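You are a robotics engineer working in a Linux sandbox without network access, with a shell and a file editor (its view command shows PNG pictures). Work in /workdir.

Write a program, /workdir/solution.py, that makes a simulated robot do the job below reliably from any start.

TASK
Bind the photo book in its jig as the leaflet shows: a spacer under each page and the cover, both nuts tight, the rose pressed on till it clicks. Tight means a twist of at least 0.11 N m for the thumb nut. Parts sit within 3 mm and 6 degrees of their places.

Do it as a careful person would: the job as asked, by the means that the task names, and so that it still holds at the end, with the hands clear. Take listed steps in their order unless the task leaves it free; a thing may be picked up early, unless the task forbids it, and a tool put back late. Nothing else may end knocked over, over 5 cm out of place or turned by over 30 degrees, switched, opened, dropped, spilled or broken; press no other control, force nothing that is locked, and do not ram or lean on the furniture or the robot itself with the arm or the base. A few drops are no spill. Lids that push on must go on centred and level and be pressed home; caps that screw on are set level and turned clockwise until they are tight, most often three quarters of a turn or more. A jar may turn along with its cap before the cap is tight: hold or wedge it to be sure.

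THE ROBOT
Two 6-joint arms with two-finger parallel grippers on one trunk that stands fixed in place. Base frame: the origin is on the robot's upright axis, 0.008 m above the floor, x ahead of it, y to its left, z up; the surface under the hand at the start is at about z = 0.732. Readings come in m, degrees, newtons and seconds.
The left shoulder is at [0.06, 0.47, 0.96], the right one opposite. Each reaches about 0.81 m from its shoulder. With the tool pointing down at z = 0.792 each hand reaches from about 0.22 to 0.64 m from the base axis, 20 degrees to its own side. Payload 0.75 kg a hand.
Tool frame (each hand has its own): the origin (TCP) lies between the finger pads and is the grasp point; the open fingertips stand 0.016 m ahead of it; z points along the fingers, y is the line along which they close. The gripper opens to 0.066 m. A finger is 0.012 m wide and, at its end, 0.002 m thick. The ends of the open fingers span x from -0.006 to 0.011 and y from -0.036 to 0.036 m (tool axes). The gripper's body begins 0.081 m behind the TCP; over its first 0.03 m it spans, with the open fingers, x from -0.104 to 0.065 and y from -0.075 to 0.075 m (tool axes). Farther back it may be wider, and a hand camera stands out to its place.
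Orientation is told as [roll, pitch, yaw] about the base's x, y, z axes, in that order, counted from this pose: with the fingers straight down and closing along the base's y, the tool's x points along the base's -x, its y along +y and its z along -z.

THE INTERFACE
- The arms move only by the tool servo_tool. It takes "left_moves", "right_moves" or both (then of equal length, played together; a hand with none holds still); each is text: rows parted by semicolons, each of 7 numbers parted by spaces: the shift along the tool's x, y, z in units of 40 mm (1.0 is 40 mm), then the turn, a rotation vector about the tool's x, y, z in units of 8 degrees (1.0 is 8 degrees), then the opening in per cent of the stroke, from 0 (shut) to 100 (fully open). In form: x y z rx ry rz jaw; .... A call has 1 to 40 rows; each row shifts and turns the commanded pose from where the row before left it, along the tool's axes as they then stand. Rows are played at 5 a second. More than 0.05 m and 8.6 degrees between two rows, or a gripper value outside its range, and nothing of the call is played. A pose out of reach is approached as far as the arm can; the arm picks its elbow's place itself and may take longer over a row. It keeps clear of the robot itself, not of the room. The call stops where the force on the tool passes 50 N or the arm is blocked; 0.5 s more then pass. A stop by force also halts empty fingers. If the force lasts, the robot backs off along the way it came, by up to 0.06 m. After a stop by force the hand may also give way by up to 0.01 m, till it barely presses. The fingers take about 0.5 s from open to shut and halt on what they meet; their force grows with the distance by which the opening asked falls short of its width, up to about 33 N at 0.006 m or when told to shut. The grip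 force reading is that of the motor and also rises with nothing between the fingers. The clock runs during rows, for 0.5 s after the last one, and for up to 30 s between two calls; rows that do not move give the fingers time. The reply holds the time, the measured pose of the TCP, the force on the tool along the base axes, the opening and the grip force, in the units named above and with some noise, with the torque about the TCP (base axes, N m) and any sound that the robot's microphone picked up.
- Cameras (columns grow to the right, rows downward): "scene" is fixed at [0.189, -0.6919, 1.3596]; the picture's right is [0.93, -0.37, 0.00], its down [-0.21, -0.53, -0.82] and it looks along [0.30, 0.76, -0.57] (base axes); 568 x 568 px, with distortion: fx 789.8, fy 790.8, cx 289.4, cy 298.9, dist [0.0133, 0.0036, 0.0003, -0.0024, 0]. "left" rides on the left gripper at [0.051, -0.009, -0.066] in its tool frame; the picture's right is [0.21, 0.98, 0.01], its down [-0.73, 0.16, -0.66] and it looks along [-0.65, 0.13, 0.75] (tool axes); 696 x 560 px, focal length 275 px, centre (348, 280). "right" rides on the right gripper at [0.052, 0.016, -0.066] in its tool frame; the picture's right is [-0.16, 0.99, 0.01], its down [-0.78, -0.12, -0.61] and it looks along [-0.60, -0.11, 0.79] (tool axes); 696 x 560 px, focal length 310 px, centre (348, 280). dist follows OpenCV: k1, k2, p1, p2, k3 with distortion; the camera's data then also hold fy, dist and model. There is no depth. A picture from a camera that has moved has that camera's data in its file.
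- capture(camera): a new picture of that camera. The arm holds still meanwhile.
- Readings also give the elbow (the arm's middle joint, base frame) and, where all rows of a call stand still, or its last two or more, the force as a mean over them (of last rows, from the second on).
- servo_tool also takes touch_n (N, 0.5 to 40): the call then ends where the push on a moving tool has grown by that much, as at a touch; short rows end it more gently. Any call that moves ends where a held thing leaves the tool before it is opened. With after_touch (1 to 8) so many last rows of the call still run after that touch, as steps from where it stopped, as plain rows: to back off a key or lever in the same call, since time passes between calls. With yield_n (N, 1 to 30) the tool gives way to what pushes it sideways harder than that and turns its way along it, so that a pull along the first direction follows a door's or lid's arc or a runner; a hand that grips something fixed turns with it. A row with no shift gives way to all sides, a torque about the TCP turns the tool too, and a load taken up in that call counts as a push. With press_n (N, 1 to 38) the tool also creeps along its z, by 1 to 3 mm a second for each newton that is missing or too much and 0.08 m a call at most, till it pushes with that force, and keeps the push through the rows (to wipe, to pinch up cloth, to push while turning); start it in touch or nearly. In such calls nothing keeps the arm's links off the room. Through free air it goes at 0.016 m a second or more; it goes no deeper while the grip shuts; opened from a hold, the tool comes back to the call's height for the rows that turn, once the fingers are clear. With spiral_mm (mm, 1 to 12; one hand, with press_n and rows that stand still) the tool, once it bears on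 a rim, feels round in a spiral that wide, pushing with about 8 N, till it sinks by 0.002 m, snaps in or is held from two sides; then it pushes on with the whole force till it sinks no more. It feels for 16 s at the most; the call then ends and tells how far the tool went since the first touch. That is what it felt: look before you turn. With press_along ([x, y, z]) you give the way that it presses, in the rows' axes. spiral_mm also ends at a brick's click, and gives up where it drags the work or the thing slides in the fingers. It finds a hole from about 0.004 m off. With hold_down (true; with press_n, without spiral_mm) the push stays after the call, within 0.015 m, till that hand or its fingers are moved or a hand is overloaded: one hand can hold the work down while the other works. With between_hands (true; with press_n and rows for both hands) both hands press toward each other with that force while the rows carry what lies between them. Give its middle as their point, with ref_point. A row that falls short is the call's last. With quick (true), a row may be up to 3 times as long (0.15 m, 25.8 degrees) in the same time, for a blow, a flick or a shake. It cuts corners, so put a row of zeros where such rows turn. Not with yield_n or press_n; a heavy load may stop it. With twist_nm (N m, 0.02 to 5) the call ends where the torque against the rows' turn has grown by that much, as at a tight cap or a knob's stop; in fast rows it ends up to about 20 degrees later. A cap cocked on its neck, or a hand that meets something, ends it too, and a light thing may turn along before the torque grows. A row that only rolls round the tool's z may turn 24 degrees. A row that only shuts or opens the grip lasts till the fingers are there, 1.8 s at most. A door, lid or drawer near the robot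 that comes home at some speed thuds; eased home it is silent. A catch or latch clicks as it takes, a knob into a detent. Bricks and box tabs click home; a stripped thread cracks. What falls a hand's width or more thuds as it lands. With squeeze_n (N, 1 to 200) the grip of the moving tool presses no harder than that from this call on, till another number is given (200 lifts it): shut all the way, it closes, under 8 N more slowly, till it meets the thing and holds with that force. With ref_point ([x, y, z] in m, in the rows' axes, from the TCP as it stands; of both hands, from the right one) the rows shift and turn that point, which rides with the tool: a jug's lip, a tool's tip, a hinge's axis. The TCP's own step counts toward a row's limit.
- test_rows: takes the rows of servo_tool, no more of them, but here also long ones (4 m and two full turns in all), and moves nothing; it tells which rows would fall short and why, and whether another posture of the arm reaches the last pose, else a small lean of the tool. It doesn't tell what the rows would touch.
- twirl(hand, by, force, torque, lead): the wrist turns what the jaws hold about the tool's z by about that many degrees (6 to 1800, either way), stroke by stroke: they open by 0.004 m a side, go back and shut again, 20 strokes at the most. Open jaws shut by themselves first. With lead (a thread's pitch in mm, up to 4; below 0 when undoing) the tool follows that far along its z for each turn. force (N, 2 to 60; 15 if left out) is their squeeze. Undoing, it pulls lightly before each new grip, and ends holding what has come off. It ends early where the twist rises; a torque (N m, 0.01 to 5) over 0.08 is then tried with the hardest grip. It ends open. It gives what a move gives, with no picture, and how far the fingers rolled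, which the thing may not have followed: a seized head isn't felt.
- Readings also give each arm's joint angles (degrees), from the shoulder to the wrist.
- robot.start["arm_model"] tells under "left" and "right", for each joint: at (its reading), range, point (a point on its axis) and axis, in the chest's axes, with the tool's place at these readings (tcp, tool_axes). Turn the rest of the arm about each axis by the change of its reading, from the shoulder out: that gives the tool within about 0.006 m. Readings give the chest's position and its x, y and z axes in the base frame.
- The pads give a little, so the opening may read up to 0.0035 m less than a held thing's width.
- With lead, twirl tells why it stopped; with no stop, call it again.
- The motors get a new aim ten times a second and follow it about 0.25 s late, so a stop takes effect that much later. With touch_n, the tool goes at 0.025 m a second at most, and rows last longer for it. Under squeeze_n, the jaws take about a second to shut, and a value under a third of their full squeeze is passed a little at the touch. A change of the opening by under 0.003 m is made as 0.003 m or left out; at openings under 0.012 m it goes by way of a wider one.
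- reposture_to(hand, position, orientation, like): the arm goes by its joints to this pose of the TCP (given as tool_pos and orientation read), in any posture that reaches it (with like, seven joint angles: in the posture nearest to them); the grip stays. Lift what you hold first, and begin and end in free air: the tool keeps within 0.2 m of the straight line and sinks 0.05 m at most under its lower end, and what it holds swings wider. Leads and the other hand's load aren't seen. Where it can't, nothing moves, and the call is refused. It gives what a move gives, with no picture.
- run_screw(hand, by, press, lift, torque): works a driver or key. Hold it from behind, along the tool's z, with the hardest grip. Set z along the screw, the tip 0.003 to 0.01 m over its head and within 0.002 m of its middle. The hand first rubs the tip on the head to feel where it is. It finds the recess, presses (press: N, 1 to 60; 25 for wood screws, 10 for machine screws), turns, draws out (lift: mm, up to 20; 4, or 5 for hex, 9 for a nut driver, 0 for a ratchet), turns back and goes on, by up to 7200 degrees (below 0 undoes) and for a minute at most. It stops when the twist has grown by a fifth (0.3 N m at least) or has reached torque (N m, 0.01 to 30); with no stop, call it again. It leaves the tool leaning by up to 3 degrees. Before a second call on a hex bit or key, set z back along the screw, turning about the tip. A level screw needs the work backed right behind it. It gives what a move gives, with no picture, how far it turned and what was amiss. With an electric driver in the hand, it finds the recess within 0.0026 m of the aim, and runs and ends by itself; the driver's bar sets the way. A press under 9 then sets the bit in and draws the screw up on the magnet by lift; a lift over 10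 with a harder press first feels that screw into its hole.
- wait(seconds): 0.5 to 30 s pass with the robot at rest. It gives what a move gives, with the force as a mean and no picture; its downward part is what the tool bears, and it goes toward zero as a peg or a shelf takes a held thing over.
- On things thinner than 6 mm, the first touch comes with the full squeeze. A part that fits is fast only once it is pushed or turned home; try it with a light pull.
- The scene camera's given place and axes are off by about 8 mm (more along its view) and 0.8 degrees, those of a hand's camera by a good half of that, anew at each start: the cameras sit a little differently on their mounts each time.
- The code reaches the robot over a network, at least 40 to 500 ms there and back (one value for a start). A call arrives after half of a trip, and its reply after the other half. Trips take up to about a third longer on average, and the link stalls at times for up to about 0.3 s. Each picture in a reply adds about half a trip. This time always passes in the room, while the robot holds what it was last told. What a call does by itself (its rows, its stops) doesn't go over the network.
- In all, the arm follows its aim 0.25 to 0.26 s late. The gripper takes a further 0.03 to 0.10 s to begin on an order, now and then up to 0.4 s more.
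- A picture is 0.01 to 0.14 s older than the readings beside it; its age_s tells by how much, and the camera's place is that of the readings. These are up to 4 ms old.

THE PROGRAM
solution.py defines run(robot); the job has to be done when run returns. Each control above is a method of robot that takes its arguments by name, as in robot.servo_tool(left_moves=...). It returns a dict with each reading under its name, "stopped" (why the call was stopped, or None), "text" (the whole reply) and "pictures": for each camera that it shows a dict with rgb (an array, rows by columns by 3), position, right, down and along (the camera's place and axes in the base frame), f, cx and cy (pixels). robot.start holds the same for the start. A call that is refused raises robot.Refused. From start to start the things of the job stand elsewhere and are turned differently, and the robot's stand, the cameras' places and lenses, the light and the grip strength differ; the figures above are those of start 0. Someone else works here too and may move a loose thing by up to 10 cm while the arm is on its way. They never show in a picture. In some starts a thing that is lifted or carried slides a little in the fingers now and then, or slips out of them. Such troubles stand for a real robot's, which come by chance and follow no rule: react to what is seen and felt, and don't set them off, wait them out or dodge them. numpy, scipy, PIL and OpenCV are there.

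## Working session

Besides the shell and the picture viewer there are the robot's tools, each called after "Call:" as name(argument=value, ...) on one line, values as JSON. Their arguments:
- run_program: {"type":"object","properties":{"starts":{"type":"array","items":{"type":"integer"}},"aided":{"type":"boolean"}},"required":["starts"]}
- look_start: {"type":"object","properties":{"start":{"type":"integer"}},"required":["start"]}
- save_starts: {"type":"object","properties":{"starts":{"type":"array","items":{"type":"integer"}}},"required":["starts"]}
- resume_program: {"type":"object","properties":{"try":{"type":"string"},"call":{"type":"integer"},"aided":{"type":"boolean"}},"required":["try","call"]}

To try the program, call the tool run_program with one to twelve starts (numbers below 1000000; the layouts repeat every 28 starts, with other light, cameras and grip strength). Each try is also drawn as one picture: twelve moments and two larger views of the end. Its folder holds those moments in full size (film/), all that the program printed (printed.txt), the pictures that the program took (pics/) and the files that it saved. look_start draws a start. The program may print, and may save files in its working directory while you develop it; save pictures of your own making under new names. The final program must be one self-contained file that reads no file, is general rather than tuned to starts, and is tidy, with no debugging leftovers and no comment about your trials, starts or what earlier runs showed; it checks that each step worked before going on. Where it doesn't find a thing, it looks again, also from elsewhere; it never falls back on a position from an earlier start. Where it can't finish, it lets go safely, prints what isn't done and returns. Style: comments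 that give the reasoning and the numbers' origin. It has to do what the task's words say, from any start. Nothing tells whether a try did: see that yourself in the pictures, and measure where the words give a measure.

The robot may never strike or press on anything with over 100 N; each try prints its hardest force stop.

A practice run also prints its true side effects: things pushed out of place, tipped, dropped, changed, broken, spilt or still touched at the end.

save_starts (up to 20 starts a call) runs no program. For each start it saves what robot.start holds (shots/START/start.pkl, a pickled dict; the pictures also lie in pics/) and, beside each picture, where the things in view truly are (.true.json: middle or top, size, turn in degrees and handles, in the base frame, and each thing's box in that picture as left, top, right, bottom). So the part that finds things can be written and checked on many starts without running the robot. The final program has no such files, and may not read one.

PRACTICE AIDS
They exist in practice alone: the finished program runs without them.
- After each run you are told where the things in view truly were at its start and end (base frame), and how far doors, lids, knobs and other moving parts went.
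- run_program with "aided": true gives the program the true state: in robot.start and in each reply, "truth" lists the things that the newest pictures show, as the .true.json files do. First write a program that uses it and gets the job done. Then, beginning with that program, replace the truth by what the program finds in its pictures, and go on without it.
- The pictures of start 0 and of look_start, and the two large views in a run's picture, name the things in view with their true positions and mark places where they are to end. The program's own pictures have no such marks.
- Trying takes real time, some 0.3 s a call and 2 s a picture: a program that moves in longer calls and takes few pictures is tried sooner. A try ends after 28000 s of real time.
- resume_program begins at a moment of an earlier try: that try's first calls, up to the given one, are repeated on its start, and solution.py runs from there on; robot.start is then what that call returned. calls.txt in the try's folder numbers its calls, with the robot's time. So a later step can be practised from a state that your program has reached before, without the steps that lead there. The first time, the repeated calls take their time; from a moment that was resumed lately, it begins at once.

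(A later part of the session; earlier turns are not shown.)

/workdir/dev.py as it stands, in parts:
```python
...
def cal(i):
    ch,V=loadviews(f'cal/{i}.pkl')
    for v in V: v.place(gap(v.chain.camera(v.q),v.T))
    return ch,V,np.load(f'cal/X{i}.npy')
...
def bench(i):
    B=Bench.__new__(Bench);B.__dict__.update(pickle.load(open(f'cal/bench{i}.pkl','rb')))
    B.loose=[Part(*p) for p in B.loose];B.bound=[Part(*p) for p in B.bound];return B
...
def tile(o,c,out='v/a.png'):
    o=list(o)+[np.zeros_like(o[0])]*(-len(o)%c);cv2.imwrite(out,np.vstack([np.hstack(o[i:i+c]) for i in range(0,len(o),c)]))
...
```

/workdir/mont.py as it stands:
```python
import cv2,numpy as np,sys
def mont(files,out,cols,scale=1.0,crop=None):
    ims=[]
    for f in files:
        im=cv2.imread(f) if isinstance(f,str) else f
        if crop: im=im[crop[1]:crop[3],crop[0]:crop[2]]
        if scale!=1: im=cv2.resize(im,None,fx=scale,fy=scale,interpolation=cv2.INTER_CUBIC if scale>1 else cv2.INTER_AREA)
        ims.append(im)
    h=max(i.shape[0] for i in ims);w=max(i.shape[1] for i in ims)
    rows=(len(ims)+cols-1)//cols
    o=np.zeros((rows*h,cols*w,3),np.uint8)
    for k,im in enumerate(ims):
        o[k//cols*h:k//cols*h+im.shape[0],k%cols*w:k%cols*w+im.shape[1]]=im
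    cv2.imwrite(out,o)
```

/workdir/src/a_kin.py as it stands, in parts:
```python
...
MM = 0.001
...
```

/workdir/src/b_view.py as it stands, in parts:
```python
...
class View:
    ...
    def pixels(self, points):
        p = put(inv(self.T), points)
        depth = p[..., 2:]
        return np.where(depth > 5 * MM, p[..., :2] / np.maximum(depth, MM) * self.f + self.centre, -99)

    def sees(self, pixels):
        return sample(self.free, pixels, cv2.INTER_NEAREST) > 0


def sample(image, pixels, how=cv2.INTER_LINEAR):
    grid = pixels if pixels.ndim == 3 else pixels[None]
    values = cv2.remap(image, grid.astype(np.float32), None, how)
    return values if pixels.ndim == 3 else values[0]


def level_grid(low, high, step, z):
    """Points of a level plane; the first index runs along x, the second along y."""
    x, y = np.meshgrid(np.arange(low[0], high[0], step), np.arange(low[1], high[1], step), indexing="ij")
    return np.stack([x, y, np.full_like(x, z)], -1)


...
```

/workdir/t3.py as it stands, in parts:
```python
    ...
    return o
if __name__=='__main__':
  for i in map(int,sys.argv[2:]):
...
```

View /workdir/v/a.png

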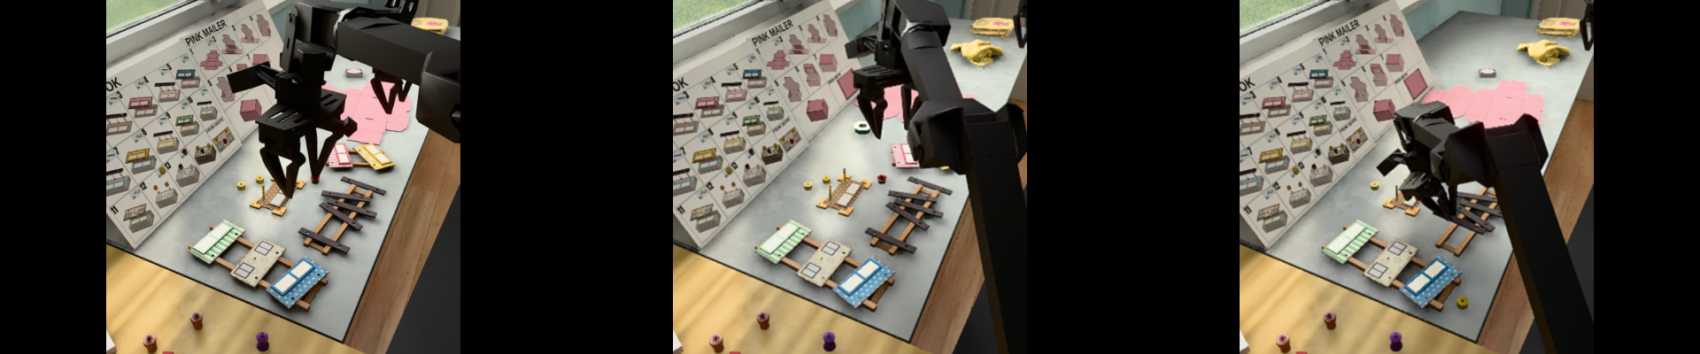

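```bash
cd /workdir; for r in runs/03[012]_*; do echo -n "$(basename $r):$(grep -c MISSED $r/log.txt) "; done; echo; for r in runs/03[012]_*; do [ $r = runs/032_start16 ] && continue; awk -v r=$(basename $r) '/ cost /{c=$2" "$3" "$(NF-5)" "$(NF-4)" u "$(NF-2)} / hold /{h=$0} /home/{m=$0} / in \[/{l=$0} /MISSED/{sub(/.*hold/,"",h);sub(/ q.*/,"",h);sub(/.*in /,"",l);print r,$1,c,"HOLD",h,"LAST",l}' $r/log.txt; done | sed 's/  */ /g' | cut -c1-150; sed -n '15,60p' runs/032_start10/log.txt | grep -v 'posts\|book' | head -28| cut -c1-130;  sed -n '1,30p' runs/032_start13/log.txt | grep -v 'posts\|book\|home\| in \|hold'| cut -c1-130; grep -A8 'pink' runs/032_start13/log.txt | sed -n '11,32p' | cut -c1-130
```

```text
030_start14:11 030_start2:10 030_start4:6 030_start7:54 031_start0:1 031_start11:4 031_start12:4 031_start15:2 031_start16:11 031_start17:0 031_start35:0 031_start42:2 031_start5:3 031_start8:16 032_start1:0 032_start10:0 032_start13:0 032_start16:54 032_start3:0 032_start32:2 032_start33:5 032_start39:0 032_start43:0 032_start45:5 032_start6:7 032_start9:2 
030_start14 45 yellow right tilt 20 u 14 HOLD [-0.01 0.01 -0.04 -0. 0.06 -0.01] LAST [-0.04 -0.42 -1.78 0.61 -0.9 -0.01]
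030_start14 48 yellow right tilt 20 u 14 HOLD [ 0.03 0.03 0.05 -0.05 -0.01 0.02] LAST [-1.06 -0.26 -4.51 0.69 -1.17 0.26]
030_start14 52 yellow right tilt 20 u 14 HOLD [-0. 0. -0.01 0.01 0.06 -0. ] LAST [-0.21 -0.09 -3.62 0.48 -0.43 -0.33]
030_start14 98 nut left tilt 15 u 2 HOLD [-0.04 -0.04 0.14 -0.09 -0.05 0. ] LAST [ 0.19 0.87 -0.71 0.09 0.62 -0.14]
030_start14 100 nut left tilt 15 u 2 HOLD [-0.04 0.05 0.05 -0.31 -0.09 0. ] LAST [-0.29 0.47 -1.78 0.64 -0.05 0.07]
030_start14 103 nut left tilt 15 u 2 HOLD [-0.03 0.06 0.15 -0.56 -0.03 0. ] LAST [-0.13 0.41 -2.6 -0.05 0.1 -0.19]
030_start14 105 nut left tilt 15 u 2 HOLD [-0.03 -0. 0.14 0.01 -0.14 0. ] LAST [-0.04 0.38 0.63 -0.08 -0.21 0.09]
030_start14 107 nut left tilt 15 u 2 HOLD [ 0.08 0.08 -0.02 -0.32 0.15 -0. ] LAST [-0.24 -0.26 0.19 0.09 -0.19 -0.24]
030_start14 110 nut left tilt 15 u 2 HOLD [-0.08 -0.09 0.33 0.18 -0.5 -0.01] LAST [-0.43 0.34 -0.35 0.59 0.34 0.11]
030_start14 112 nut left tilt 15 u 2 HOLD [-0.1 -0.02 0.22 -0.13 -0.29 0. ] LAST [-0.46 0.57 -2.17 0.05 0.26 0.17]
030_start14 114 nut left tilt 15 u 2 HOLD [-0.01 0.07 0.12 -0.65 0.39 -0. ] LAST [ 0.51 -0.29 -2.38 -0.05 -0.16 -0.27]
030_start2 6 spacer left tilt 20 u 14 HOLD [-0.01 -0.04 -0. 0.08 0.06 0.02] LAST [-0.35 -0.29 1. -0.26 -0.16 0.26]
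030_start2 23 spacer left tilt 20 u 5 HOLD [-0.01 -0.07 -0.04 0.12 0.05 -0.07] LAST [-0.87 0.56 -0.56 0.25 0.79 0.06]
030_start2 25 spacer left tilt 20 u 5 HOLD [ 0.03 0.01 -0.04 -0. 0.3 -0.05] LAST [-0.75 0.34 -1.49 -0.1 -0.36 0.14]
030_start2 44 spacer left tilt 20 u -5 HOLD [ 0.01 0.08 0.11 -0.24 -0.06 0.08] LAST [-0.35 -0.47 1.85 0.58 0.47 -0.18]
030_start2 46 spacer left tilt 20 u -5 HOLD [-0. 0.03 0.04 -0.2 -0.03 0.02] LAST [ 0.07 -0.38 -1.56 -0.33 -0.62 0.07]
030_start2 58 yellow left tilt 20 u -14 HOLD [ 0. -0. -0. 0. 0.01 0.01] LAST [-0.29 0.43 -1.39 0.16 0.06 0.08]
030_start2 61 yellow left tilt 20 u -14 HOLD [-0. -0. -0.01 0.01 0.05 -0. ] LAST [ 0.02 0.42 -3.85 -0.45 -0.97 0.02]
030_start2 72 spacer left tilt 20 u 14 HOLD [ 0.04 -0.01 0.04 0.06 -0.13 0.09] LAST [-0.2 0.52 -3.32 0.49 0.74 0.3 ]
030_start2 107 nut right tilt 20 u -3 HOLD [-0.02 -0.05 -0.13 0.19 -0.01 -0. ] LAST [-0.41 -0.36 0.03 -0.72 0.4 0.09]
030_start2 109 nut right tilt 20 u -3 HOLD [-0.04 -0.04 -0.09 0.38 0.02 0. ] LAST [ 0.18 -0.36 -2.09 -0.26 -0.09 0.01]
030_start4 36 spacer left tilt 20 u 14 HOLD [ 0. -0. 0.02 0. 0.02 -0.12] LAST [ 0.18 0.3 -0.88 0.33 0.25 -0.11]
030_start4 38 spacer left tilt 20 u 14 HOLD [-0.01 -0.04 -0.03 0.09 -0.07 -0.12] LAST [-0.69 0.18 -0.99 -0.06 -0.17 0.39]
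030_start4 41 spacer left tilt 20 u 14 HOLD [-0. 0.03 0.04 -0.06 0.03 -0.08] LAST [ 0.02 0.4 -3.15 0.39 0.23 0.05]
030_start4 51 yellow left tilt 20 u -14 HOLD [ 0.01 0.01 0. -0.01 -0.06 -0. ] LAST [ 0.01 0.37 -1.65 0.2 0.29 -0.08]
030_start4 106 nut right tilt 20 u 5 HOLD [ 0.04 0.01 0.13 -0.01 -0.15 0. ] LAST [ 0.16 0.06 0.13 -0.29 0.25 -0.11]
030_start4 108 nut right tilt 20 u 5 HOLD [ 0. -0. 0.02 0.04 0. 0. ] LAST [-0.17 -0.11 -0.25 0.16 -0.27 -0.12]
030_start7 93 nut left tilt 5 u 4 HOLD [-0.05 0.03 -0.07 0.01 -0.13 0. ] LAST [-0.01 0.59 -1.27 -0.56 -0.12 -0.1 ]
030_start7 95 nut left tilt 5 u 4 HOLD [-0.04 -0.01 0.06 -0.08 -0.34 -0. ] LAST [-0.2 0.67 -2.35 0.38 0.58 0.18]
030_start7 98 nut left tilt 5 u 4 HOLD [-0.07 0.05 -0.16 0.05 -0.12 0. ] LAST [ 0.3 0.32 0.61 -0.19 0.23 0.15]
030_start7 100 nut left tilt 5 u 4 HOLD [-0.03 -0.01 0.04 -0.01 -0.09 0. ] LAST [-0.02 0.05 0.92 -0.11 0.13 0.15]
030_start7 102 nut left tilt 5 u 4 HOLD [-0.02 0.02 0.03 -0.12 0.02 -0. ] LAST [ 0.46 0.13 0.59 -0.54 -0.19 0.06]
030_start7 105 nut left tilt 5 u 4 HOLD [-0.06 -0.05 -0.01 0.31 -0.13 -0. ] LAST [ 0.01 -0.27 0.77 -0.02 0.45 -0.06]
030_start7 107 nut left tilt 5 u 4 HOLD [-0.01 0.02 -0.04 0.14 0.06 0. ] LAST [-0.14 -0.12 0.83 -0.08 -0.23 -0.06]
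030_start7 109 nut left tilt 5 u 4 HOLD [-0.06 -0.07 0.09 0.22 -0.25 -0. ] LAST [-0.28 0.77 -2.68 0.03 0.32 -0.08]
030_start7 119 nut left tilt 10 u -4 HOLD [-0.04 0.01 -0. 0.07 0.2 0. ] LAST [-0.17 0.12 0.61 0.33 0.65 -0.36]
030_start7 121 nut left tilt 10 u -4 HOLD [-0.05 -0.01 0.08 -0.08 0.04 -0. ] LAST [ 0.1 0.23 -0.05 -0.39 -0.35 0.18]
030_start7 153 nut left tilt 35 u -4 HOLD [ 0.06 0.01 -0.11 0.32 0.22 -0. ] LAST [ 0.88 -0.16 1.46 -0.1 0.11 0.41]
030_start7 155 nut left tilt 35 u -4 HOLD [ 0.04 -0.15 0.05 0.12 0.17 0. ] LAST [-0.81 0.91 -2.73 0.2 0.3 0.71]
030_start7 160 nut left tilt 35 u -4 HOLD [-0.13 -0.11 0. 0.16 0.15 0. ] LAST [-0.09 0. 1.79 -0.65 -0.54 0.32]
030_start7 163 nut left tilt 35 u -4 HOLD [-0.02 -0.01 -0. 0.06 -0.02 0. ] LAST [ 0.43 -0.47 1.7 -0.63 -0.35 -0.56]
030_start7 166 nut left tilt 35 u -4 HOLD [-0.03 0.01 -0.11 0.43 -0. 0. ] LAST [ 0.27 0.09 1.14 -0.29 -0.06 0.11]
030_start7 171 nut left tilt 35 u -4 HOLD [ 0.03 0.02 0.28 0. 0.01 -0. ] LAST [-0.03 -0.38 1.45 -0.49 0.17 0.29]
030_start7 174 nut left tilt 35 u -4 HOLD [-0.07 -0.05 -0.13 0.19 0.18 -0. ] LAST [ 0.44 -0.18 1.46 0.01 0.3 -0.33]
030_start7 177 nut left tilt 35 u -4 HOLD [-0.09 -0.07 -0.34 0.02 0.03 0. ] LAST [ 0.18 0.42 0.8 0.04 -0.57 0.15]
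030_start7 182 nut left tilt 35 u -4 HOLD [ 0.12 0.15 0.51 0.15 -0.04 0. ] LAST [ 0.1 -0.12 0.75 -0. -0.05 -0.12]
030_start7 191 nut left tilt 35 u -5 HOLD [ 0.02 0.02 -0.05 -0.26 0.38 -0.01] LAST [ 1.23 -0.27 1.66 -1.96 0.91 0.53]
030_start7 194 nut left tilt 35 u -5 HOLD [ 0.22 0.07 0.48 0.08 0. -0. ] LAST [-0.02 0.59 1.25 -0.71 -0.04 0.95]
030_start7 199 nut left tilt 35 u -5 HOLD [-0.02 0.02 -0.14 -0.03 0.21 -0. ] LAST [ 1.27 -0.08 2.66 -0.34 0.14 0.69]
030_start7 202 nut left tilt 35 u -5 HOLD [-0.03 0.07 -0.78 8.71 1.76 0.35] LAST [ 1.45 -0.81 2.62 -0.73 -0.75 0.45]
030_start7 205 nut left tilt 35 u -5 HOLD [-0.41 -0.3 -0.99 -0.5 0.24 -0. ] LAST [-0.73 -3.61 1.74 -0.89 0.45 -0.05]
030_start7 210 nut left tilt 35 u -5 HOLD [ 0.05 -0.01 -0. -0. -0.01 -0. ] LAST [0.82 1.97 0.46 0.21 0.87 0.75]
030_start7 213 nut left tilt 35 u -5 HOLD [ 0.11 0.09 0.26 -0.08 -0.08 0. ] LAST [ 0.2 0.05 1.16 -0.62 -0.66 0.37]
030_start7 216 nut left tilt 35 u -5 HOLD [ 0.04 0.01 0.36 -0.06 -0.03 0. ] LAST [ 0.67 0.19 0.82 -0.09 0.25 0.01]
030_start7 221 nut left tilt 35 u -5 HOLD [ 0.01 0.02 0.07 -0.1 0.02 0. ] LAST [0.49 0.47 1.12 0.19 0.29 0.43]
030_start7 239 nut left tilt 30 u -5 HOLD [-0.04 0.05 -0.49 5.21 -0.7 2.47] LAST [ 1.34 -0.2 1.3 -0.91 0.53 -0.01]
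030_start7 242 nut left tilt 30 u -5 HOLD [-0.05 -0.09 0.23 0.08 0. 0. ] LAST [-0.37 1.06 -2.59 -0.44 -0.06 0.6 ]
030_start7 247 nut left tilt 30 u -5 HOLD [-0.04 -0.23 -0.8 -6.9 0.49 -0.21] LAST [-0.89 0.5 0.32 -0.65 -0.59 0.2 ]
030_start7 250 nut left tilt 30 u -5 HOLD [ 0.01 0.01 0.28 -0.26 0.06 0. ] LAST [ 0.09 -0.32 -1.25 -0.04 0.4 0.07]
030_start7 253 nut left tilt 30 u -5 HOLD [-0.01 -0.01 0.17 -0.21 -0.08 0. ] LAST [-0.46 0.64 -1.03 -0.61 -0.24 0.39]
030_start7 258 nut left tilt 30 u -5 HOLD [-0.01 -0.02 0.18 -0.21 -0.08 0. ] LAST [-0.05 0.22 -1.54 -0.44 -0.15 0.23]
030_start7 261 nut left tilt 30 u -5 HOLD [-0. -0.01 -0.19 0.01 -0.02 0. ] LAST [-0.01 0.29 -1.4 -0.22 0.16 0.19]
030_start7 264 nut left tilt 30 u -5 HOLD [-0. -0.01 0.04 -0.14 0.06 -0. ] LAST [-0.19 0.29 -1.32 -0.95 -0.53 0.45]
030_start7 269 nut left tilt 30 u -5 HOLD [ 0.01 0. -0.02 0.04 -0.01 -0. ] LAST [-0.81 0.11 -1.57 -0.16 0.25 0.15]
030_start7 281 nut left tilt 35 u -5 HOLD [ 0.03 0.05 0.13 -0.53 0.39 -0.01] LAST [ 1.09 1.65 -2.47 -0.96 -0.31 0.12]
030_start7 284 nut left tilt 35 u -5 HOLD [-0.02 0.03 0.07 -0.2 0.41 -0. ] LAST [-0.39 0.92 -1.92 -0.68 0.92 -0.13]
030_start7 289 nut left tilt 35 u -5 HOLD [-0.01 -0. 0.01 0.01 0.19 -0. ] LAST [ 1.4 -0.1 -2.15 -0.36 0.02 -0.24]
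030_start7 292 nut left tilt 35 u -5 HOLD [ 0. 0. -0.01 0.01 0.07 -0. ] LAST [-0.6 0.09 -1.79 -0.16 -0.09 -0.04]
030_start7 295 nut left tilt 35 u -5 HOLD [-0.01 0.03 -0.16 0.02 0.02 -0. ] LAST [-0.39 0.77 -2.28 -0.3 0.34 0.21]
030_start7 300 nut left tilt 35 u -5 HOLD [-0.03 0.01 -0.1 0.11 0.04 0. ] LAST [ 0.14 0.07 -2.28 -0.22 -0.24 -0.08]
030_start7 303 nut left tilt 35 u -5 HOLD [ 0.01 -0.03 0.15 0.02 -0.03 0. ] LAST [-0.82 0.43 -2.46 -0.34 -0.08 0.28]
030_start7 306 nut left tilt 35 u -5 HOLD [-0.03 0.02 -0.07 0.05 0.03 -0. ] LAST [-0.07 0.38 -2.49 -0.31 -0.11 0.08]
030_start7 319 nut left tilt 35 u -5 HOLD [ 0.05 0.13 -0.18 0.13 0.11 -0. ] LAST [ 0.66 0.28 1.53 -0.58 0.53 0.2 ]
030_start7 322 nut left tilt 35 u -5 HOLD [ 0.05 0.06 0.05 -0.52 0.37 -0. ] LAST [-0.49 0.09 1.45 -0.08 -0.1 0.58]
030_start7 327 nut left tilt 35 u -5 HOLD [ 0.02 0.01 0.05 0.13 0.4 -0. ] LAST [ 1.16 -0.59 1.31 -0.77 0.58 0.36]
030_start7 330 nut left tilt 35 u -5 HOLD [ 0.07 -0.01 0.22 0.19 0.13 -0. ] LAST [ 1.59 -0.18 1.68 -0.59 0.88 1.22]
030_start7 333 nut left tilt 35 u -5 HOLD [0.08 0.03 0.08 0.22 0.11 0. ] LAST [ 0.21 -0.57 2.36 -0.86 -1.16 0.47]
030_start7 338 nut left tilt 35 u -5 HOLD [ 0. -0.02 0.12 0.13 0.03 0. ] LAST [ 1.02 0.41 2.21 -0.3 -0.11 0.5 ]
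030_start7 341 nut left tilt 35 u -5 HOLD [ 0.04 -0.03 -0.03 0.16 -0.02 0. ] LAST [ 1.47 0.5 2.48 -0.67 -1.24 0.11]
030_start7 344 nut left tilt 35 u -5 HOLD [-0.02 -0.03 -0. 0.07 0.04 -0. ] LAST [ 1.74 -0.74 2.14 -0.69 -0.16 0.3 ]
030_start7 349 nut left tilt 35 u -5 HOLD [ 0. 0. -0.08 0.12 0.03 -0. ] LAST [ 1.66 -0.26 2.09 -0.85 0.2 1. ]
031_start0 99 nut right tilt 10 u -4 HOLD [-0. -0.03 -0.08 -0.06 0.04 0. ] LAST [-0.43 1.08 0.41 -0.29 0.28 -0.21]
031_start11 57 yellow right tilt 15 u 5 HOLD [-0. -0.01 0.01 0.02 -0.03 0.01] LAST [-0.31 0.12 1.03 0.25 -0.16 -0.09]
031_start11 62 yellow right tilt 15 u 5 HOLD [ 0.01 0.02 -0.04 0.08 -0.06 -0.01] LAST [ 0.1 -0. 0.14 -0.22 0.35 -0.06]
031_start11 66 yellow right tilt 15 u 5 HOLD [ 0. -0.01 0.04 0.21 -0.04 -0.01] LAST [-0.61 -0.58 -0.03 0.14 -0.12 0.18]
031_start11 145 nut right tilt 5 u 4 HOLD [-0.03 0.03 0.03 0.08 -0.09 -0. ] LAST [ 0.32 -0.22 0.81 0.13 -0.09 0.08]
031_start12 21 pink right tilt 35 u 37 HOLD [ 0. 0.01 -0.02 -0.06 0.02 0.01] LAST [-0.33 -0.6 -0.06 -0.65 0.39 0.27]
031_start12 71 spacer left tilt 25 u -4 HOLD [ 0. -0.06 0.03 0.01 0.15 -0.11] LAST [-0.45 -0.05 -4.45 1.03 0.72 -0.26]
031_start12 74 spacer left tilt 25 u -4 HOLD [ 0.04 -0.24 -0.22 0.6 0.16 -0.12] LAST [-0.35 0.47 0.2 -0.06 0.5 0.31]
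031_start12 86 green left tilt 20 u -14 HOLD [ 0. -0. 0.01 -0.12 0.02 0.01] LAST [-0. 0. -0.1 0.41 0.13 0.05]
031_start15 128 nut right tilt 5 u -3 HOLD [ 0.03 -0.04 -0.11 -0.24 0.18 0. ] LAST [-0.14 -0.55 0.54 -0.17 0.48 -0.19]
031_start15 131 nut right tilt 5 u -3 HOLD [ 0.06 0. 0.03 0.06 0.09 -0. ] LAST [-0.71 -0.42 -0.33 0.03 0.36 -0.15]
031_start16 25 spacer left tilt 30 u 7 HOLD [-0.02 -0.09 0.02 0.16 0.26 -0.06] LAST [-1.13 -0.36 0.43 0.52 0.67 0.09]
031_start16 40 blue left tilt 20 u -24 HOLD [-0.03 0.14 1.51 -4.07 -0.37 -0.1 ] LAST [-0.57 0.51 -0.08 0.11 -0.01 -0.26]
031_start16 45 blue left tilt 20 u -24 HOLD [ 0. -0. 0.21 -0.51 -0.01 -0.01] LAST [ 0.52 -0.2 -1.37 -0.1 0.2 -0.24]
031_start16 49 blue left tilt 20 u -24 HOLD [ 0.01 -0.03 -0.02 0.11 0.17 -0.02] LAST [-1.05 0.22 0.14 -0.21 -0.08 -0.2 ]
031_start16 64 spacer left tilt 35 u 1 HOLD [-0.05 0. 0.01 -0.06 0.1 -0. ] LAST [-0.58 0.42 -0.5 0.39 0.36 0.15]
031_start16 68 spacer left tilt 35 u 1 HOLD [ 0.04 -0.11 0.01 -0.1 0.18 0. ] LAST [-0.61 0.2 -0.36 0.66 0.82 0.33]
031_start16 72 spacer left tilt 35 u 1 HOLD [0.03 0.04 0.11 0.11 0. 0.06] LAST [-1.5 0.52 -1.42 -0.6 0.03 -0.05]
031_start16 77 spacer left tilt 35 u 1 HOLD [ 0. -0.12 0.02 0.08 0.28 0. ] LAST [-1.09 -0.82 -0.32 0.3 0.7 0.16]
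031_start16 79 spacer left tilt 35 u 1 HOLD [-0.04 0.14 -0.02 -0.33 0.2 -0.01] LAST [-0.25 0.97 0.47 -0.05 -0.58 0.12]
031_start16 83 spacer left tilt 35 u 1 HOLD [ 0.01 0.01 -0. -0.02 0.08 0. ] LAST [-0.35 0.79 0.69 0.57 0.3 0.27]
031_start16 114 green left tilt 20 u -15 HOLD [ 0. 0.02 0.08 -0.36 -0.1 0. ] LAST [-0.22 0.25 0.63 -0.01 -0.03 -0.19]
031_start42 60 spacer left tilt 20 u -14 HOLD [ 0.03 -0.04 0. 0.08 -0.03 0.04] LAST [0.01 0.08 0.81 0.72 0.37 0.17]
031_start42 91 cover left tilt 20 u -14 HOLD [ 0. 0. 0.02 -0.16 0.03 -0.03] LAST [-0.79 0.4 -1.03 0.54 0.58 0.13]
031_start5 43 spacer left tilt 15 u -4 HOLD [ 0.02 -0. 0.01 0.03 -0.21 -0.15] LAST [-0.63 0.13 -1.15 0.21 0.18 0.04]
031_start5 83 spacer right tilt 25 u -6 HOLD [ 0.09 -0.16 0.13 0.4 0.35 -0.01] LAST [-0.71 -0.41 -2.4 -0.59 0.68 -0.22]
031_start5 106 nut right tilt 10 u 4 HOLD [-0.12 -0.04 -0.27 0.32 -0.01 0. ] LAST [ 0.22 -0.14 0.51 -0.3 -0.23 -0.19]
031_start8 34 blue right tilt 30 u 35 HOLD [ 0.06 -0.04 0.5 1.08 0.11 -0.03] LAST [-0.08 -0.57 0.95 0.05 -0.12 -0.31]
031_start8 39 blue right tilt 30 u 35 HOLD [ 0.06 0.06 0.05 -0.15 0.11 0.09] LAST [-0.25 0.02 0.33 -0.21 0.24 -0.14]
031_start8 56 spacer right tilt 35 u -46 HOLD [ 0.15 -0.11 0.27 0.61 -0.39 -0.14] LAST [ 0.17 1.38 -0.21 0.08 -0.13 -0.17]
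031_start8 92 green left tilt 30 u -26 HOLD [ 0. -0.01 -0.02 0.03 0.12 0. ] LAST [-0.35 0.88 0.35 0.55 0.61 -0.2 ]
031_start8 97 green left tilt 30 u -26 HOLD [-0. -0. -0.02 0.03 0. -0.01] LAST [ 0.14 -0.32 1.59 0.21 0.47 0.31]
031_start8 101 green left tilt 30 u -26 HOLD [ 0. 0.03 -0.06 0.06 -0.02 0.01] LAST [-1.1 -0.69 -0.34 -0.01 -0.28 0.06]
031_start8 106 green left tilt 30 u -26 HOLD [-0.01 0.02 -0.14 0.3 -0.03 0. ] LAST [-0.6 -0.75 -0.54 -0.01 -0.02 -0.16]
031_start8 110 green left tilt 30 u -26 HOLD [ 0. 0.01 -0.03 0.06 -0.02 -0.01] LAST [-0.5 1. -0.01 0.16 -0.04 -0.06]
031_start8 115 green left tilt 30 u -26 HOLD [ 0. 0.04 -0.01 0. -0.05 -0. ] LAST [-0.18 -0.22 -3.71 0.15 0.19 0.12]
031_start8 119 green left tilt 30 u -26 HOLD [ 0. 0.03 -0.02 -0.04 -0. 0. ] LAST [ 0.25 -0.13 0.87 -0.24 -0.46 -0.34]
031_start8 124 green left tilt 30 u -26 HOLD [-0. -0.01 0. 0.06 0.01 -0. ] LAST [-0.09 0.08 -2.05 0.21 0.35 0.07]
031_start8 128 green left tilt 30 u -26 HOLD [ 0.01 0.02 -0.03 0.09 0.06 -0.01] LAST [-1.11 0.21 -0.21 -0.18 -0.2 0.15]
031_start8 138 green left tilt 30 u -26 HOLD [-0.01 0.01 -0.04 -0.01 0.04 -0. ] LAST [-0.15 0.26 0.05 -0.04 0.02 0.07]
031_start8 143 green left tilt 30 u -26 HOLD [-0.01 0. -0.03 -0.02 0.03 0.01] LAST [-0.8 0.59 0.21 0.45 0.55 0.08]
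031_start8 165 cover left tilt 30 u -26 HOLD [-0.01 0. -0.01 0.04 0. -0.01] LAST [ 1.3 0.79 -0.32 0.32 -0.32 -0.06]
031_start8 259 nut left tilt 20 u -1 HOLD [-0.02 -0.01 0.05 -0.07 -0.38 0. ] LAST [ 0.14 0.42 4.25 0.1 -0.12 0.12]
032_start32 66 spacer left tilt 20 u 14 HOLD [-0.11 -0.12 -0.03 0.25 -0.18 -0.64] LAST [-0.9 -0.65 -0.94 0.42 0.69 -0.62]
032_start32 125 spacer right tilt 10 u -16 HOLD [-0.28 0.17 1.93 -5.56 0.47 -0.58] LAST [-1.42 -1.37 -5.57 0.35 -0.03 -0.2 ]
032_start33 6 spacer left tilt 20 u 14 HOLD [-0.05 -0.06 0.03 0.13 0.02 -0.12] LAST [-0.17 0.26 0.46 0.14 0.11 0.2 ]
032_start33 19 pink right tilt 20 u 24 HOLD [-0. -0.01 -0.02 0.04 0.06 0.01] LAST [ 0.17 -0.94 0.7 -0.2 -0.32 -0.21]
032_start33 32 spacer left tilt 20 u 14 HOLD [ 0.03 -0.06 -0.04 0.15 0.28 -0.01] LAST [-0.05 0.14 -0.34 0.52 0.71 0.05]
032_start33 72 spacer left tilt 20 u 5 HOLD [ 0. 0.09 0.05 -0.21 0.16 -0.01] LAST [-0.56 0.42 0.75 -0.07 0.11 0. ]
032_start33 190 nut right tilt 25 u -6 HOLD [ 0.05 -0.03 0.1 0.03 0.3 0. ] LAST [ 0.22 0.19 0.39 0.46 -0.21 0. ]
032_start45 88 cover right tilt 25 u 25 HOLD [ 0.01 -0.01 0. 0.06 0. -0.02] LAST [ 0.18 -0.92 -0.4 0. -0.22 0.01]
032_start45 93 cover right tilt 25 u 25 HOLD [ 0.01 -0.02 0.07 0.23 -0.05 -0.03] LAST [-0.48 -0.42 -2.75 0.11 -0.22 -0.1 ]
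032_start45 140 nut left tilt 25 u -4 HOLD [ 0.05 0.06 -0.23 -0.31 -0.41 0.01] LAST [-0.86 0. -0.48 0.19 0.57 0.16]
032_start45 143 nut left tilt 25 u -4 HOLD [ 0.04 0.1 -0.32 -0.16 -0.32 0. ] LAST [-0.18 0.05 0.55 0.17 0.41 0.12]
032_start45 145 nut left tilt 25 u -4 HOLD [ 0.05 0.08 -0.29 -0.14 -0.33 0. ] LAST [-0.67 -0.86 1.08 -0.27 -0.03 -0.24]
032_start6 24 spacer left tilt 25 u 34 HOLD [-0. -0.08 0.25 -0.24 0.59 -0.03] LAST [-0.94 0.12 -0.84 0.21 1.31 -0.17]
032_start6 37 blue left tilt 20 u -24 HOLD [ 0.02 0.04 -0.03 -0.04 0.1 0.01] LAST [-0.1 0.31 0.57 0. -0.37 -0.04]
032_start6 86 green left tilt 20 u -24 HOLD [ 0. -0.03 -0.03 0.1 -0.09 -0.02] LAST [-0.01 0.17 -1.78 0.36 0.66 0.07]
032_start6 91 green left tilt 20 u -24 HOLD [ 0.02 -0.01 -0.01 0.03 -0.13 -0.01] LAST [-0.3 0.44 -0.57 0.38 0.45 0. ]
032_start6 95 green left tilt 20 u -24 HOLD [ 0.03 -0.04 0.04 0.05 0.06 -0.01] LAST [-0.71 -0.45 0.72 -0.01 -0.16 0.04]
032_start6 100 green left tilt 20 u -24 HOLD [ 0. -0.05 -0.04 0.25 -0.24 0.01] LAST [-0.61 -0.77 1.77 0.17 0.25 -0.06]
032_start6 112 spacer left tilt 25 u 34 HOLD [ 0.01 -0.17 0.77 -0.35 0.19 0.06] LAST [-0.5 -0.17 -1.98 -0.09 0.05 -0.01]
032_start9 52 yellow left tilt 25 u -26 HOLD [ 0. 0.01 -0.03 0.07 0.03 0.01] LAST [-0.05 -0.3 -3.32 0.53 0.63 0.01]
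032_start9 101 cover left tilt 25 u -26 HOLD [ 0. -0. 0.04 -0.12 0.02 -0.01] LAST [ 0.31 1.32 -0.53 0.45 0.74 -0.17]
  0 LAYOUT 10 0.001 {}
  0 leaflet (0, 1, 2, 3) 1.16 0.91 0.19
  0 SAVED at00 call 47 t 132.2
  0 spacer right cost 0.0  [373.63  -5.7  738.49] tilt 20 u 15 t 132.2
  1       bow [-10.   -17.32   0.  ] 0.0
  1     see spacer [ 0.28 -0.05 -0.54  0.41 -0.02 -0.04] z7.38 q0.97
  2     see spacer [-0.09 -0.05 -0.12 -0.1   0.06  0.08] z7.26 q0.94
  3       home 2 [ 0.2  -0.64  0.15  0.25 -0.58 -0.08]
  3       home 1 [-0.14 -0.59 -0.46 -0.15 -0.29 -0.07]
  3     shut op 14.8 gf 31.0 F [-8.6, -15.2, 4.4] M [0.28, -0.2, 0.08]
  3     hold [-0.26 -0.06  0.23 -0.7   0.34  0.07] q0.94 op14.8
  4       bow [-10.   -17.32   0.  ] 0.0
  4     hold [-0.01 -0.06  0.06  0.08 -0.56 -0.21] q0.96 op14.8
  5       home 7 [-0.19  0.02  0.14  0.11  0.28 -0.05]
  5       in [-0.42  0.02 -1.29 -0.07  0.49 -0.08]
  5       in [-0.17 -0.05 -2.79  0.1   0.28 -0.17]
  5       in [-0.86 -0.29 -4.8   0.08  0.18 -0.13]
  5     hold [ 0.04  0.04  0.15 -0.01 -0.31 -0.09] q0.94 op14.8
  6       lower [-0.07  0.99  1.    0.2  -0.67 -0.37]
  6       lower [-0.46  0.51  0.91  0.22 -0.59 -0.13]
  6       lower [-0.46  0.51  0.91  0.22 -0.59 -0.13]
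  6       lower [-0.76  0.52  1.01  0.22 -0.59  0.06]
  6       lower [ 0.57  1.3   0.52  0.07 -0.18 -0.16]
  6     see spacer [ 0.37 -0.74 -0.25  0.12 -0.15 -0.52] z4.30 q0.84
  8 SAVED at01 call 88 t 206.8
  8 pink right cost 48.6 STOP [561.78  75.61 739.14] tilt 35 u -58 t 206.8
  8     see pink [0.15 0.16 0.36 0.09 0.53 0.03] z8.83 q0.93
  9     see pink [-0.14  0.01 -0.02  0.15  0.15  0.02] z8.81 q0.94
  0 bench [413.91 -42.62 742.35] -86.2 scale 0.969 13
  0     yellow [ 300.02 -270.68  753.47] 116 0
  0     green [ 386.76 -244.32  753.32] 95 0
  0     pink [220.14 188.17 751.71] -99 1
  0     blue [298.91 177.35 751.97] 85 0
  0     cover [387.99 161.52 752.07] 68 0
  0     spacer [ 255.2  -142.81  748.84] -1 67
  0     spacer [253.83 -90.94 752.77] -180 11
  0     spacer [265.43  -8.79 753.7 ] 10 0
  0     spacer [263.64 -54.64 753.87] 165 1
  0     spacer [264.35  43.68 753.56] 171 1
  0     nut [ 525.64 -125.33  751.07] 0 0
  0     nut [513.2    8.74 751.07] 0 0
  0     rose [ 349.71 -107.81  754.95] 0 0
  0 LAYOUT 13 0.004 {}
  0 leaflet (0, 1, 2, 3) 1.35 1.03 0.19
  0 SAVED at00 call 47 t 143.0
  0 spacer right cost 0.0  [253.83 -90.94 752.77] tilt 20 u -14 t 143.0
  1     see spacer [-0.01  0.1  -0.39 -0.01  0.89 -0.07] z10.23 q0.96
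  2     see spacer [-0.04 -0.23  0.31 -0.21  0.71 -0.14] z10.55 q0.96
  3     shut op 14.3 gf 33.1 F [3.2, 4.2, 5.7] M [-0.32, 0.17, 0.12]
  9 pink left cost 119.5 STOP [220.14 188.17 751.71] tilt 35 u -57 t 138.3
  9     see pink [ 0.1  -0.38  0.92  0.29 -0.56 -0.18] z10.47 q0.97
 10     see pink [-0.02 -0.12 -0.11  0.12 -0.29 -0.04] z10.36 q0.97
 11       home 3 [ 0.47 -0.57  0.66 -0.    0.04  0.09]
 11   TROUBLE mount the left arm stopped short: out of reach
 11 pink left cost 124.0 STOP [220.23 187.67 752.53] tilt 35 u -57 t 234.2
 11     see pink [ 0.07  0.08  0.05 -0.05 -0.12  0.05] z10.41 q0.98
 12     see pink [-0.06  0.09 -0.07 -0.01  0.08 -0.01] z10.34 q0.97
 13       home 3 [ 0.69 -0.31  1.15 -0.19 -0.64 -0.04]
 13   TROUBLE mount the left arm stopped short: out of reach
 13 pink left cost 124.1 STOP [220.24 187.84 752.51] tilt 35 u -57 t 248.4
 13     see pink [-0.06 -0.05  0.15  0.05 -0.05  0.01] z10.49 q0.98
 14     see pink [-0.02  0.1  -0.31 -0.02 -0.01 -0.04] z10.17 q0.96
 15       home 1 [-0.29 -0.1  -0.34 -0.45 -0.29 -0.02]
 15       nohome [ 0.18  0.59  0.72 -0.44 -0.13  0.47]
 15     shut op 0.0 gf 25.5 F [-1.1, 2.0, -1.4] M [-0.3, 0.33, -0.1]
 15   TROUBLE mount the fingers did not close on the part
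 15   ALSO the left arm stopped short: out of reach
 15   TROUBLE mount the left arm stopped short: out of reach
 15   TROUBLE mount the left arm stopped short: out of reach
 15   TROUBLE mount the left arm stopped short: out of reachawk: cmd. line:1: (FILENAME=runs/032_start32/log.txt FNR=326) fatal: attempt to access field -1
awk: cmd. line:1: (FILENAME=runs/032_start43/log.txt FNR=405) fatal: attempt to access field -1
```

```bash
cd /workdir; cat > top.py <<'E'
from dev import *
def top(i,res=.8*MM):
    ch,V,X=cal(i);B=bench(i)
    g=level_grid([.12,-.36],[.72,.36],res,B.table+.01);S=[]
    for v in V:
        px=v.pixels(g);im=sample(v.rgb,px).astype(np.float32);im[~v.sees(px)]=np.nan;S.append(im)
    import warnings;warnings.simplefilter('ignore')
    im=np.nan_to_num(np.nanmedian(S,0)).astype(np.uint8)[::-1,::-1,::-1].copy()
    cv2.putText(im,str(i),(5,25),0,.9,(0,0,255),2);return im
if __name__=='__main__': tile([top(int(i),1.3*MM) for i in sys.argv[1:]],3)
E
python top.py 10 13 8; cat t3.py; python t3.py old 0 1 2 3 4 5 6 7 8 9 10 11 12 13 14 15 16 17 2>&1 | cut -c1-260 | tail -18
```

```text
from dev import *
def plan(B,A,show=print):
    o='';names=['spacer','pink','spacer','blue','spacer','yellow','spacer','green','spacer','cover','nut','nut','rose'];dice=np.random.default_rng(0)
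    F=B.with_stack(names[:11])
    for p in F.loose:
        c=Move(F,A,p,F.place(p.kind),dice).cost
        if c>40: m=Move(B,A,p,F.place(p.kind),dice,True);o+=' early(%.0f)%s%.0f'%(c,p.name[0],m.cost);p.T=m.to
    for name in names:
        k=kind_of(name);goal=B.place(k);o+=' '+name[0]
        for n in range(5):
            ms=[Move(B,A,p,goal,dice) for p in B.loose if p.name==name]
            if not ms: o+='?';break
            m=min(ms,key=lambda m:m.cost)
            if k=='spacer' and m.cost>40:
                s=min([Shove(B,A,p) for p in B.loose if p.name==name],key=lambda m:m.cost);o+='(%.0f)shove%s%.0f t%.0f '%(m.cost,s.arm.side[0].upper(),s.cost,180-lean(s.tool)/DEG)
                s.part.T=pose(s.shift*.75)@s.part.T
                if s.part.leans: s.part.T=levelled(pose(s.shift*.5)@s.part.T);s.part.T[2,3]=B.table+.004
                continue
            o+='%s%.0f'%(m.arm.side[0].upper(),m.cost)
            if m.stop and m.cost<NEVER: m.part.T=m.to@m.twin;o+='>'
            else: B.loose.remove(m.part);break
        B.bound.append(Part(name,goal))
    return o
if __name__=='__main__':
  for i in map(int,sys.argv[2:]):
    t=time.time()
    if sys.argv[1]=='new':
        ch,V,X=cal(i);B=Bench(V,X)
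        pickle.dump(dict(B.__dict__,loose=[(p.name,p.T) for p in B.loose],bound=[(p.name,p.T) for p in B.bound],errors=[c.errors for c in ch]),open(f'cal/bench{i}.pkl','wb'))
    else: ch,V=loadviews(f'cal/{i}.pkl');B=bench(i)
    print(f'{i:2d} {len(B.loose)} %.0fs'%(time.time()-t),plan(B,fakearms(ch)),flush=True)
 0 13 0s  sR0 pR0 sR0 bL0 sR0 yL0 sR0 gR0 sL7 cL2 nR1 nR8 rR12
 1 13 0s  sL0 pR2 sL4 bR14>R2 sL5 yL0 s(1000)shoveR24 t0 L7 gL0 sL0 cL0 nR4 nL0 rR8
 2 13 0s  sL0 pL0 sL0 bR2 sL0 yL0 sL0 gR2 sL0 cR1 nR5 nL16 rL2
 3 13 0s  sR0 pL0 sL0 bR0 sR0 yR0 sL0 gL0 s(2000)shoveR27 t0 R0 cL0 nR1 nR6 rL0
 4 13 0s  sR0 pL0 sR0 bR0 sR0 yL0 sL0 gL0 sL0 cR0 nR0 nR7 rR1
 5 13 0s  sL0 pR0 sL0 bL0 sL0 yR0 sL0 gL0 sR2 cL0 nR2 nR6 rL0
 6 13 0s  sR2 pL0 sL1 bL0 sR3 yR0 sL20>R1 gL0 sL1 cR0 nR2 nR11 rR3
 7 13 0s  sL0 pL0 sL0 bL0 sL0 yR12>L0 sL0 gL0 sL0 cL0 nL1 nL16 rL2
 8 13 0s  sL11 pL3 sR18>L6 bR4 sR11 yR5 sL29>L5 gL2 sL6 cL1 nR8 nL4 rL5
 9 13 0s  sR0 pR0 sR0 bR0 sR0 yL0 s(47)shoveR27 t0 R4 gL0 sR0 cL0 nR0 nR10 rR2
10 13 0s  sR0 pR48>R0 sR0 bR0 sR0 yR0 s(1000)shoveR24 t0 R3 gR2 sR0 cL13>R1 nR1 nR10 rR0
11 13 0s  sR0 pR0 sR0 bR0 sR0 yL17>R0 sR0 gL12>R0 sR0 cR0 nR0 nR0 rR5
12 13 0s  sL0 pR19>R7 sL0 bL0 sL0 yL2 sL0 gL0 sL1 cL0 nR7 nR19 rR8
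13 13 0s  sR0 pL121>L0 sR0 bL0 sR0 yR0 sR0 gR0 s(2000)shoveL27 t0 L19 cL0 nR0 nL4 rR0
14 13 0s  sR0 pL0 sL0 bR0 sR0 yR0 sR0 gL0 sL0 cL0 nL4 nR6 rR2
15 13 0s  sR0 pR0 sR0 bL12>R0 sR0 yL9 sR0 gR0 sR0 cR0 nR0 nR0 rR6
16 13 0s  early(1002)n29 sL1 pR22>R10 sL2 bL19 sL3 yR7 sL5 gL0 sR13>L0 cL0 nL8 nL17 rR6
17 13 0s  sL0 pL0 sL0 bL0 sL0 yL0 sL0 gL0 sL0 cR0 nL1 nR11 rL4
```

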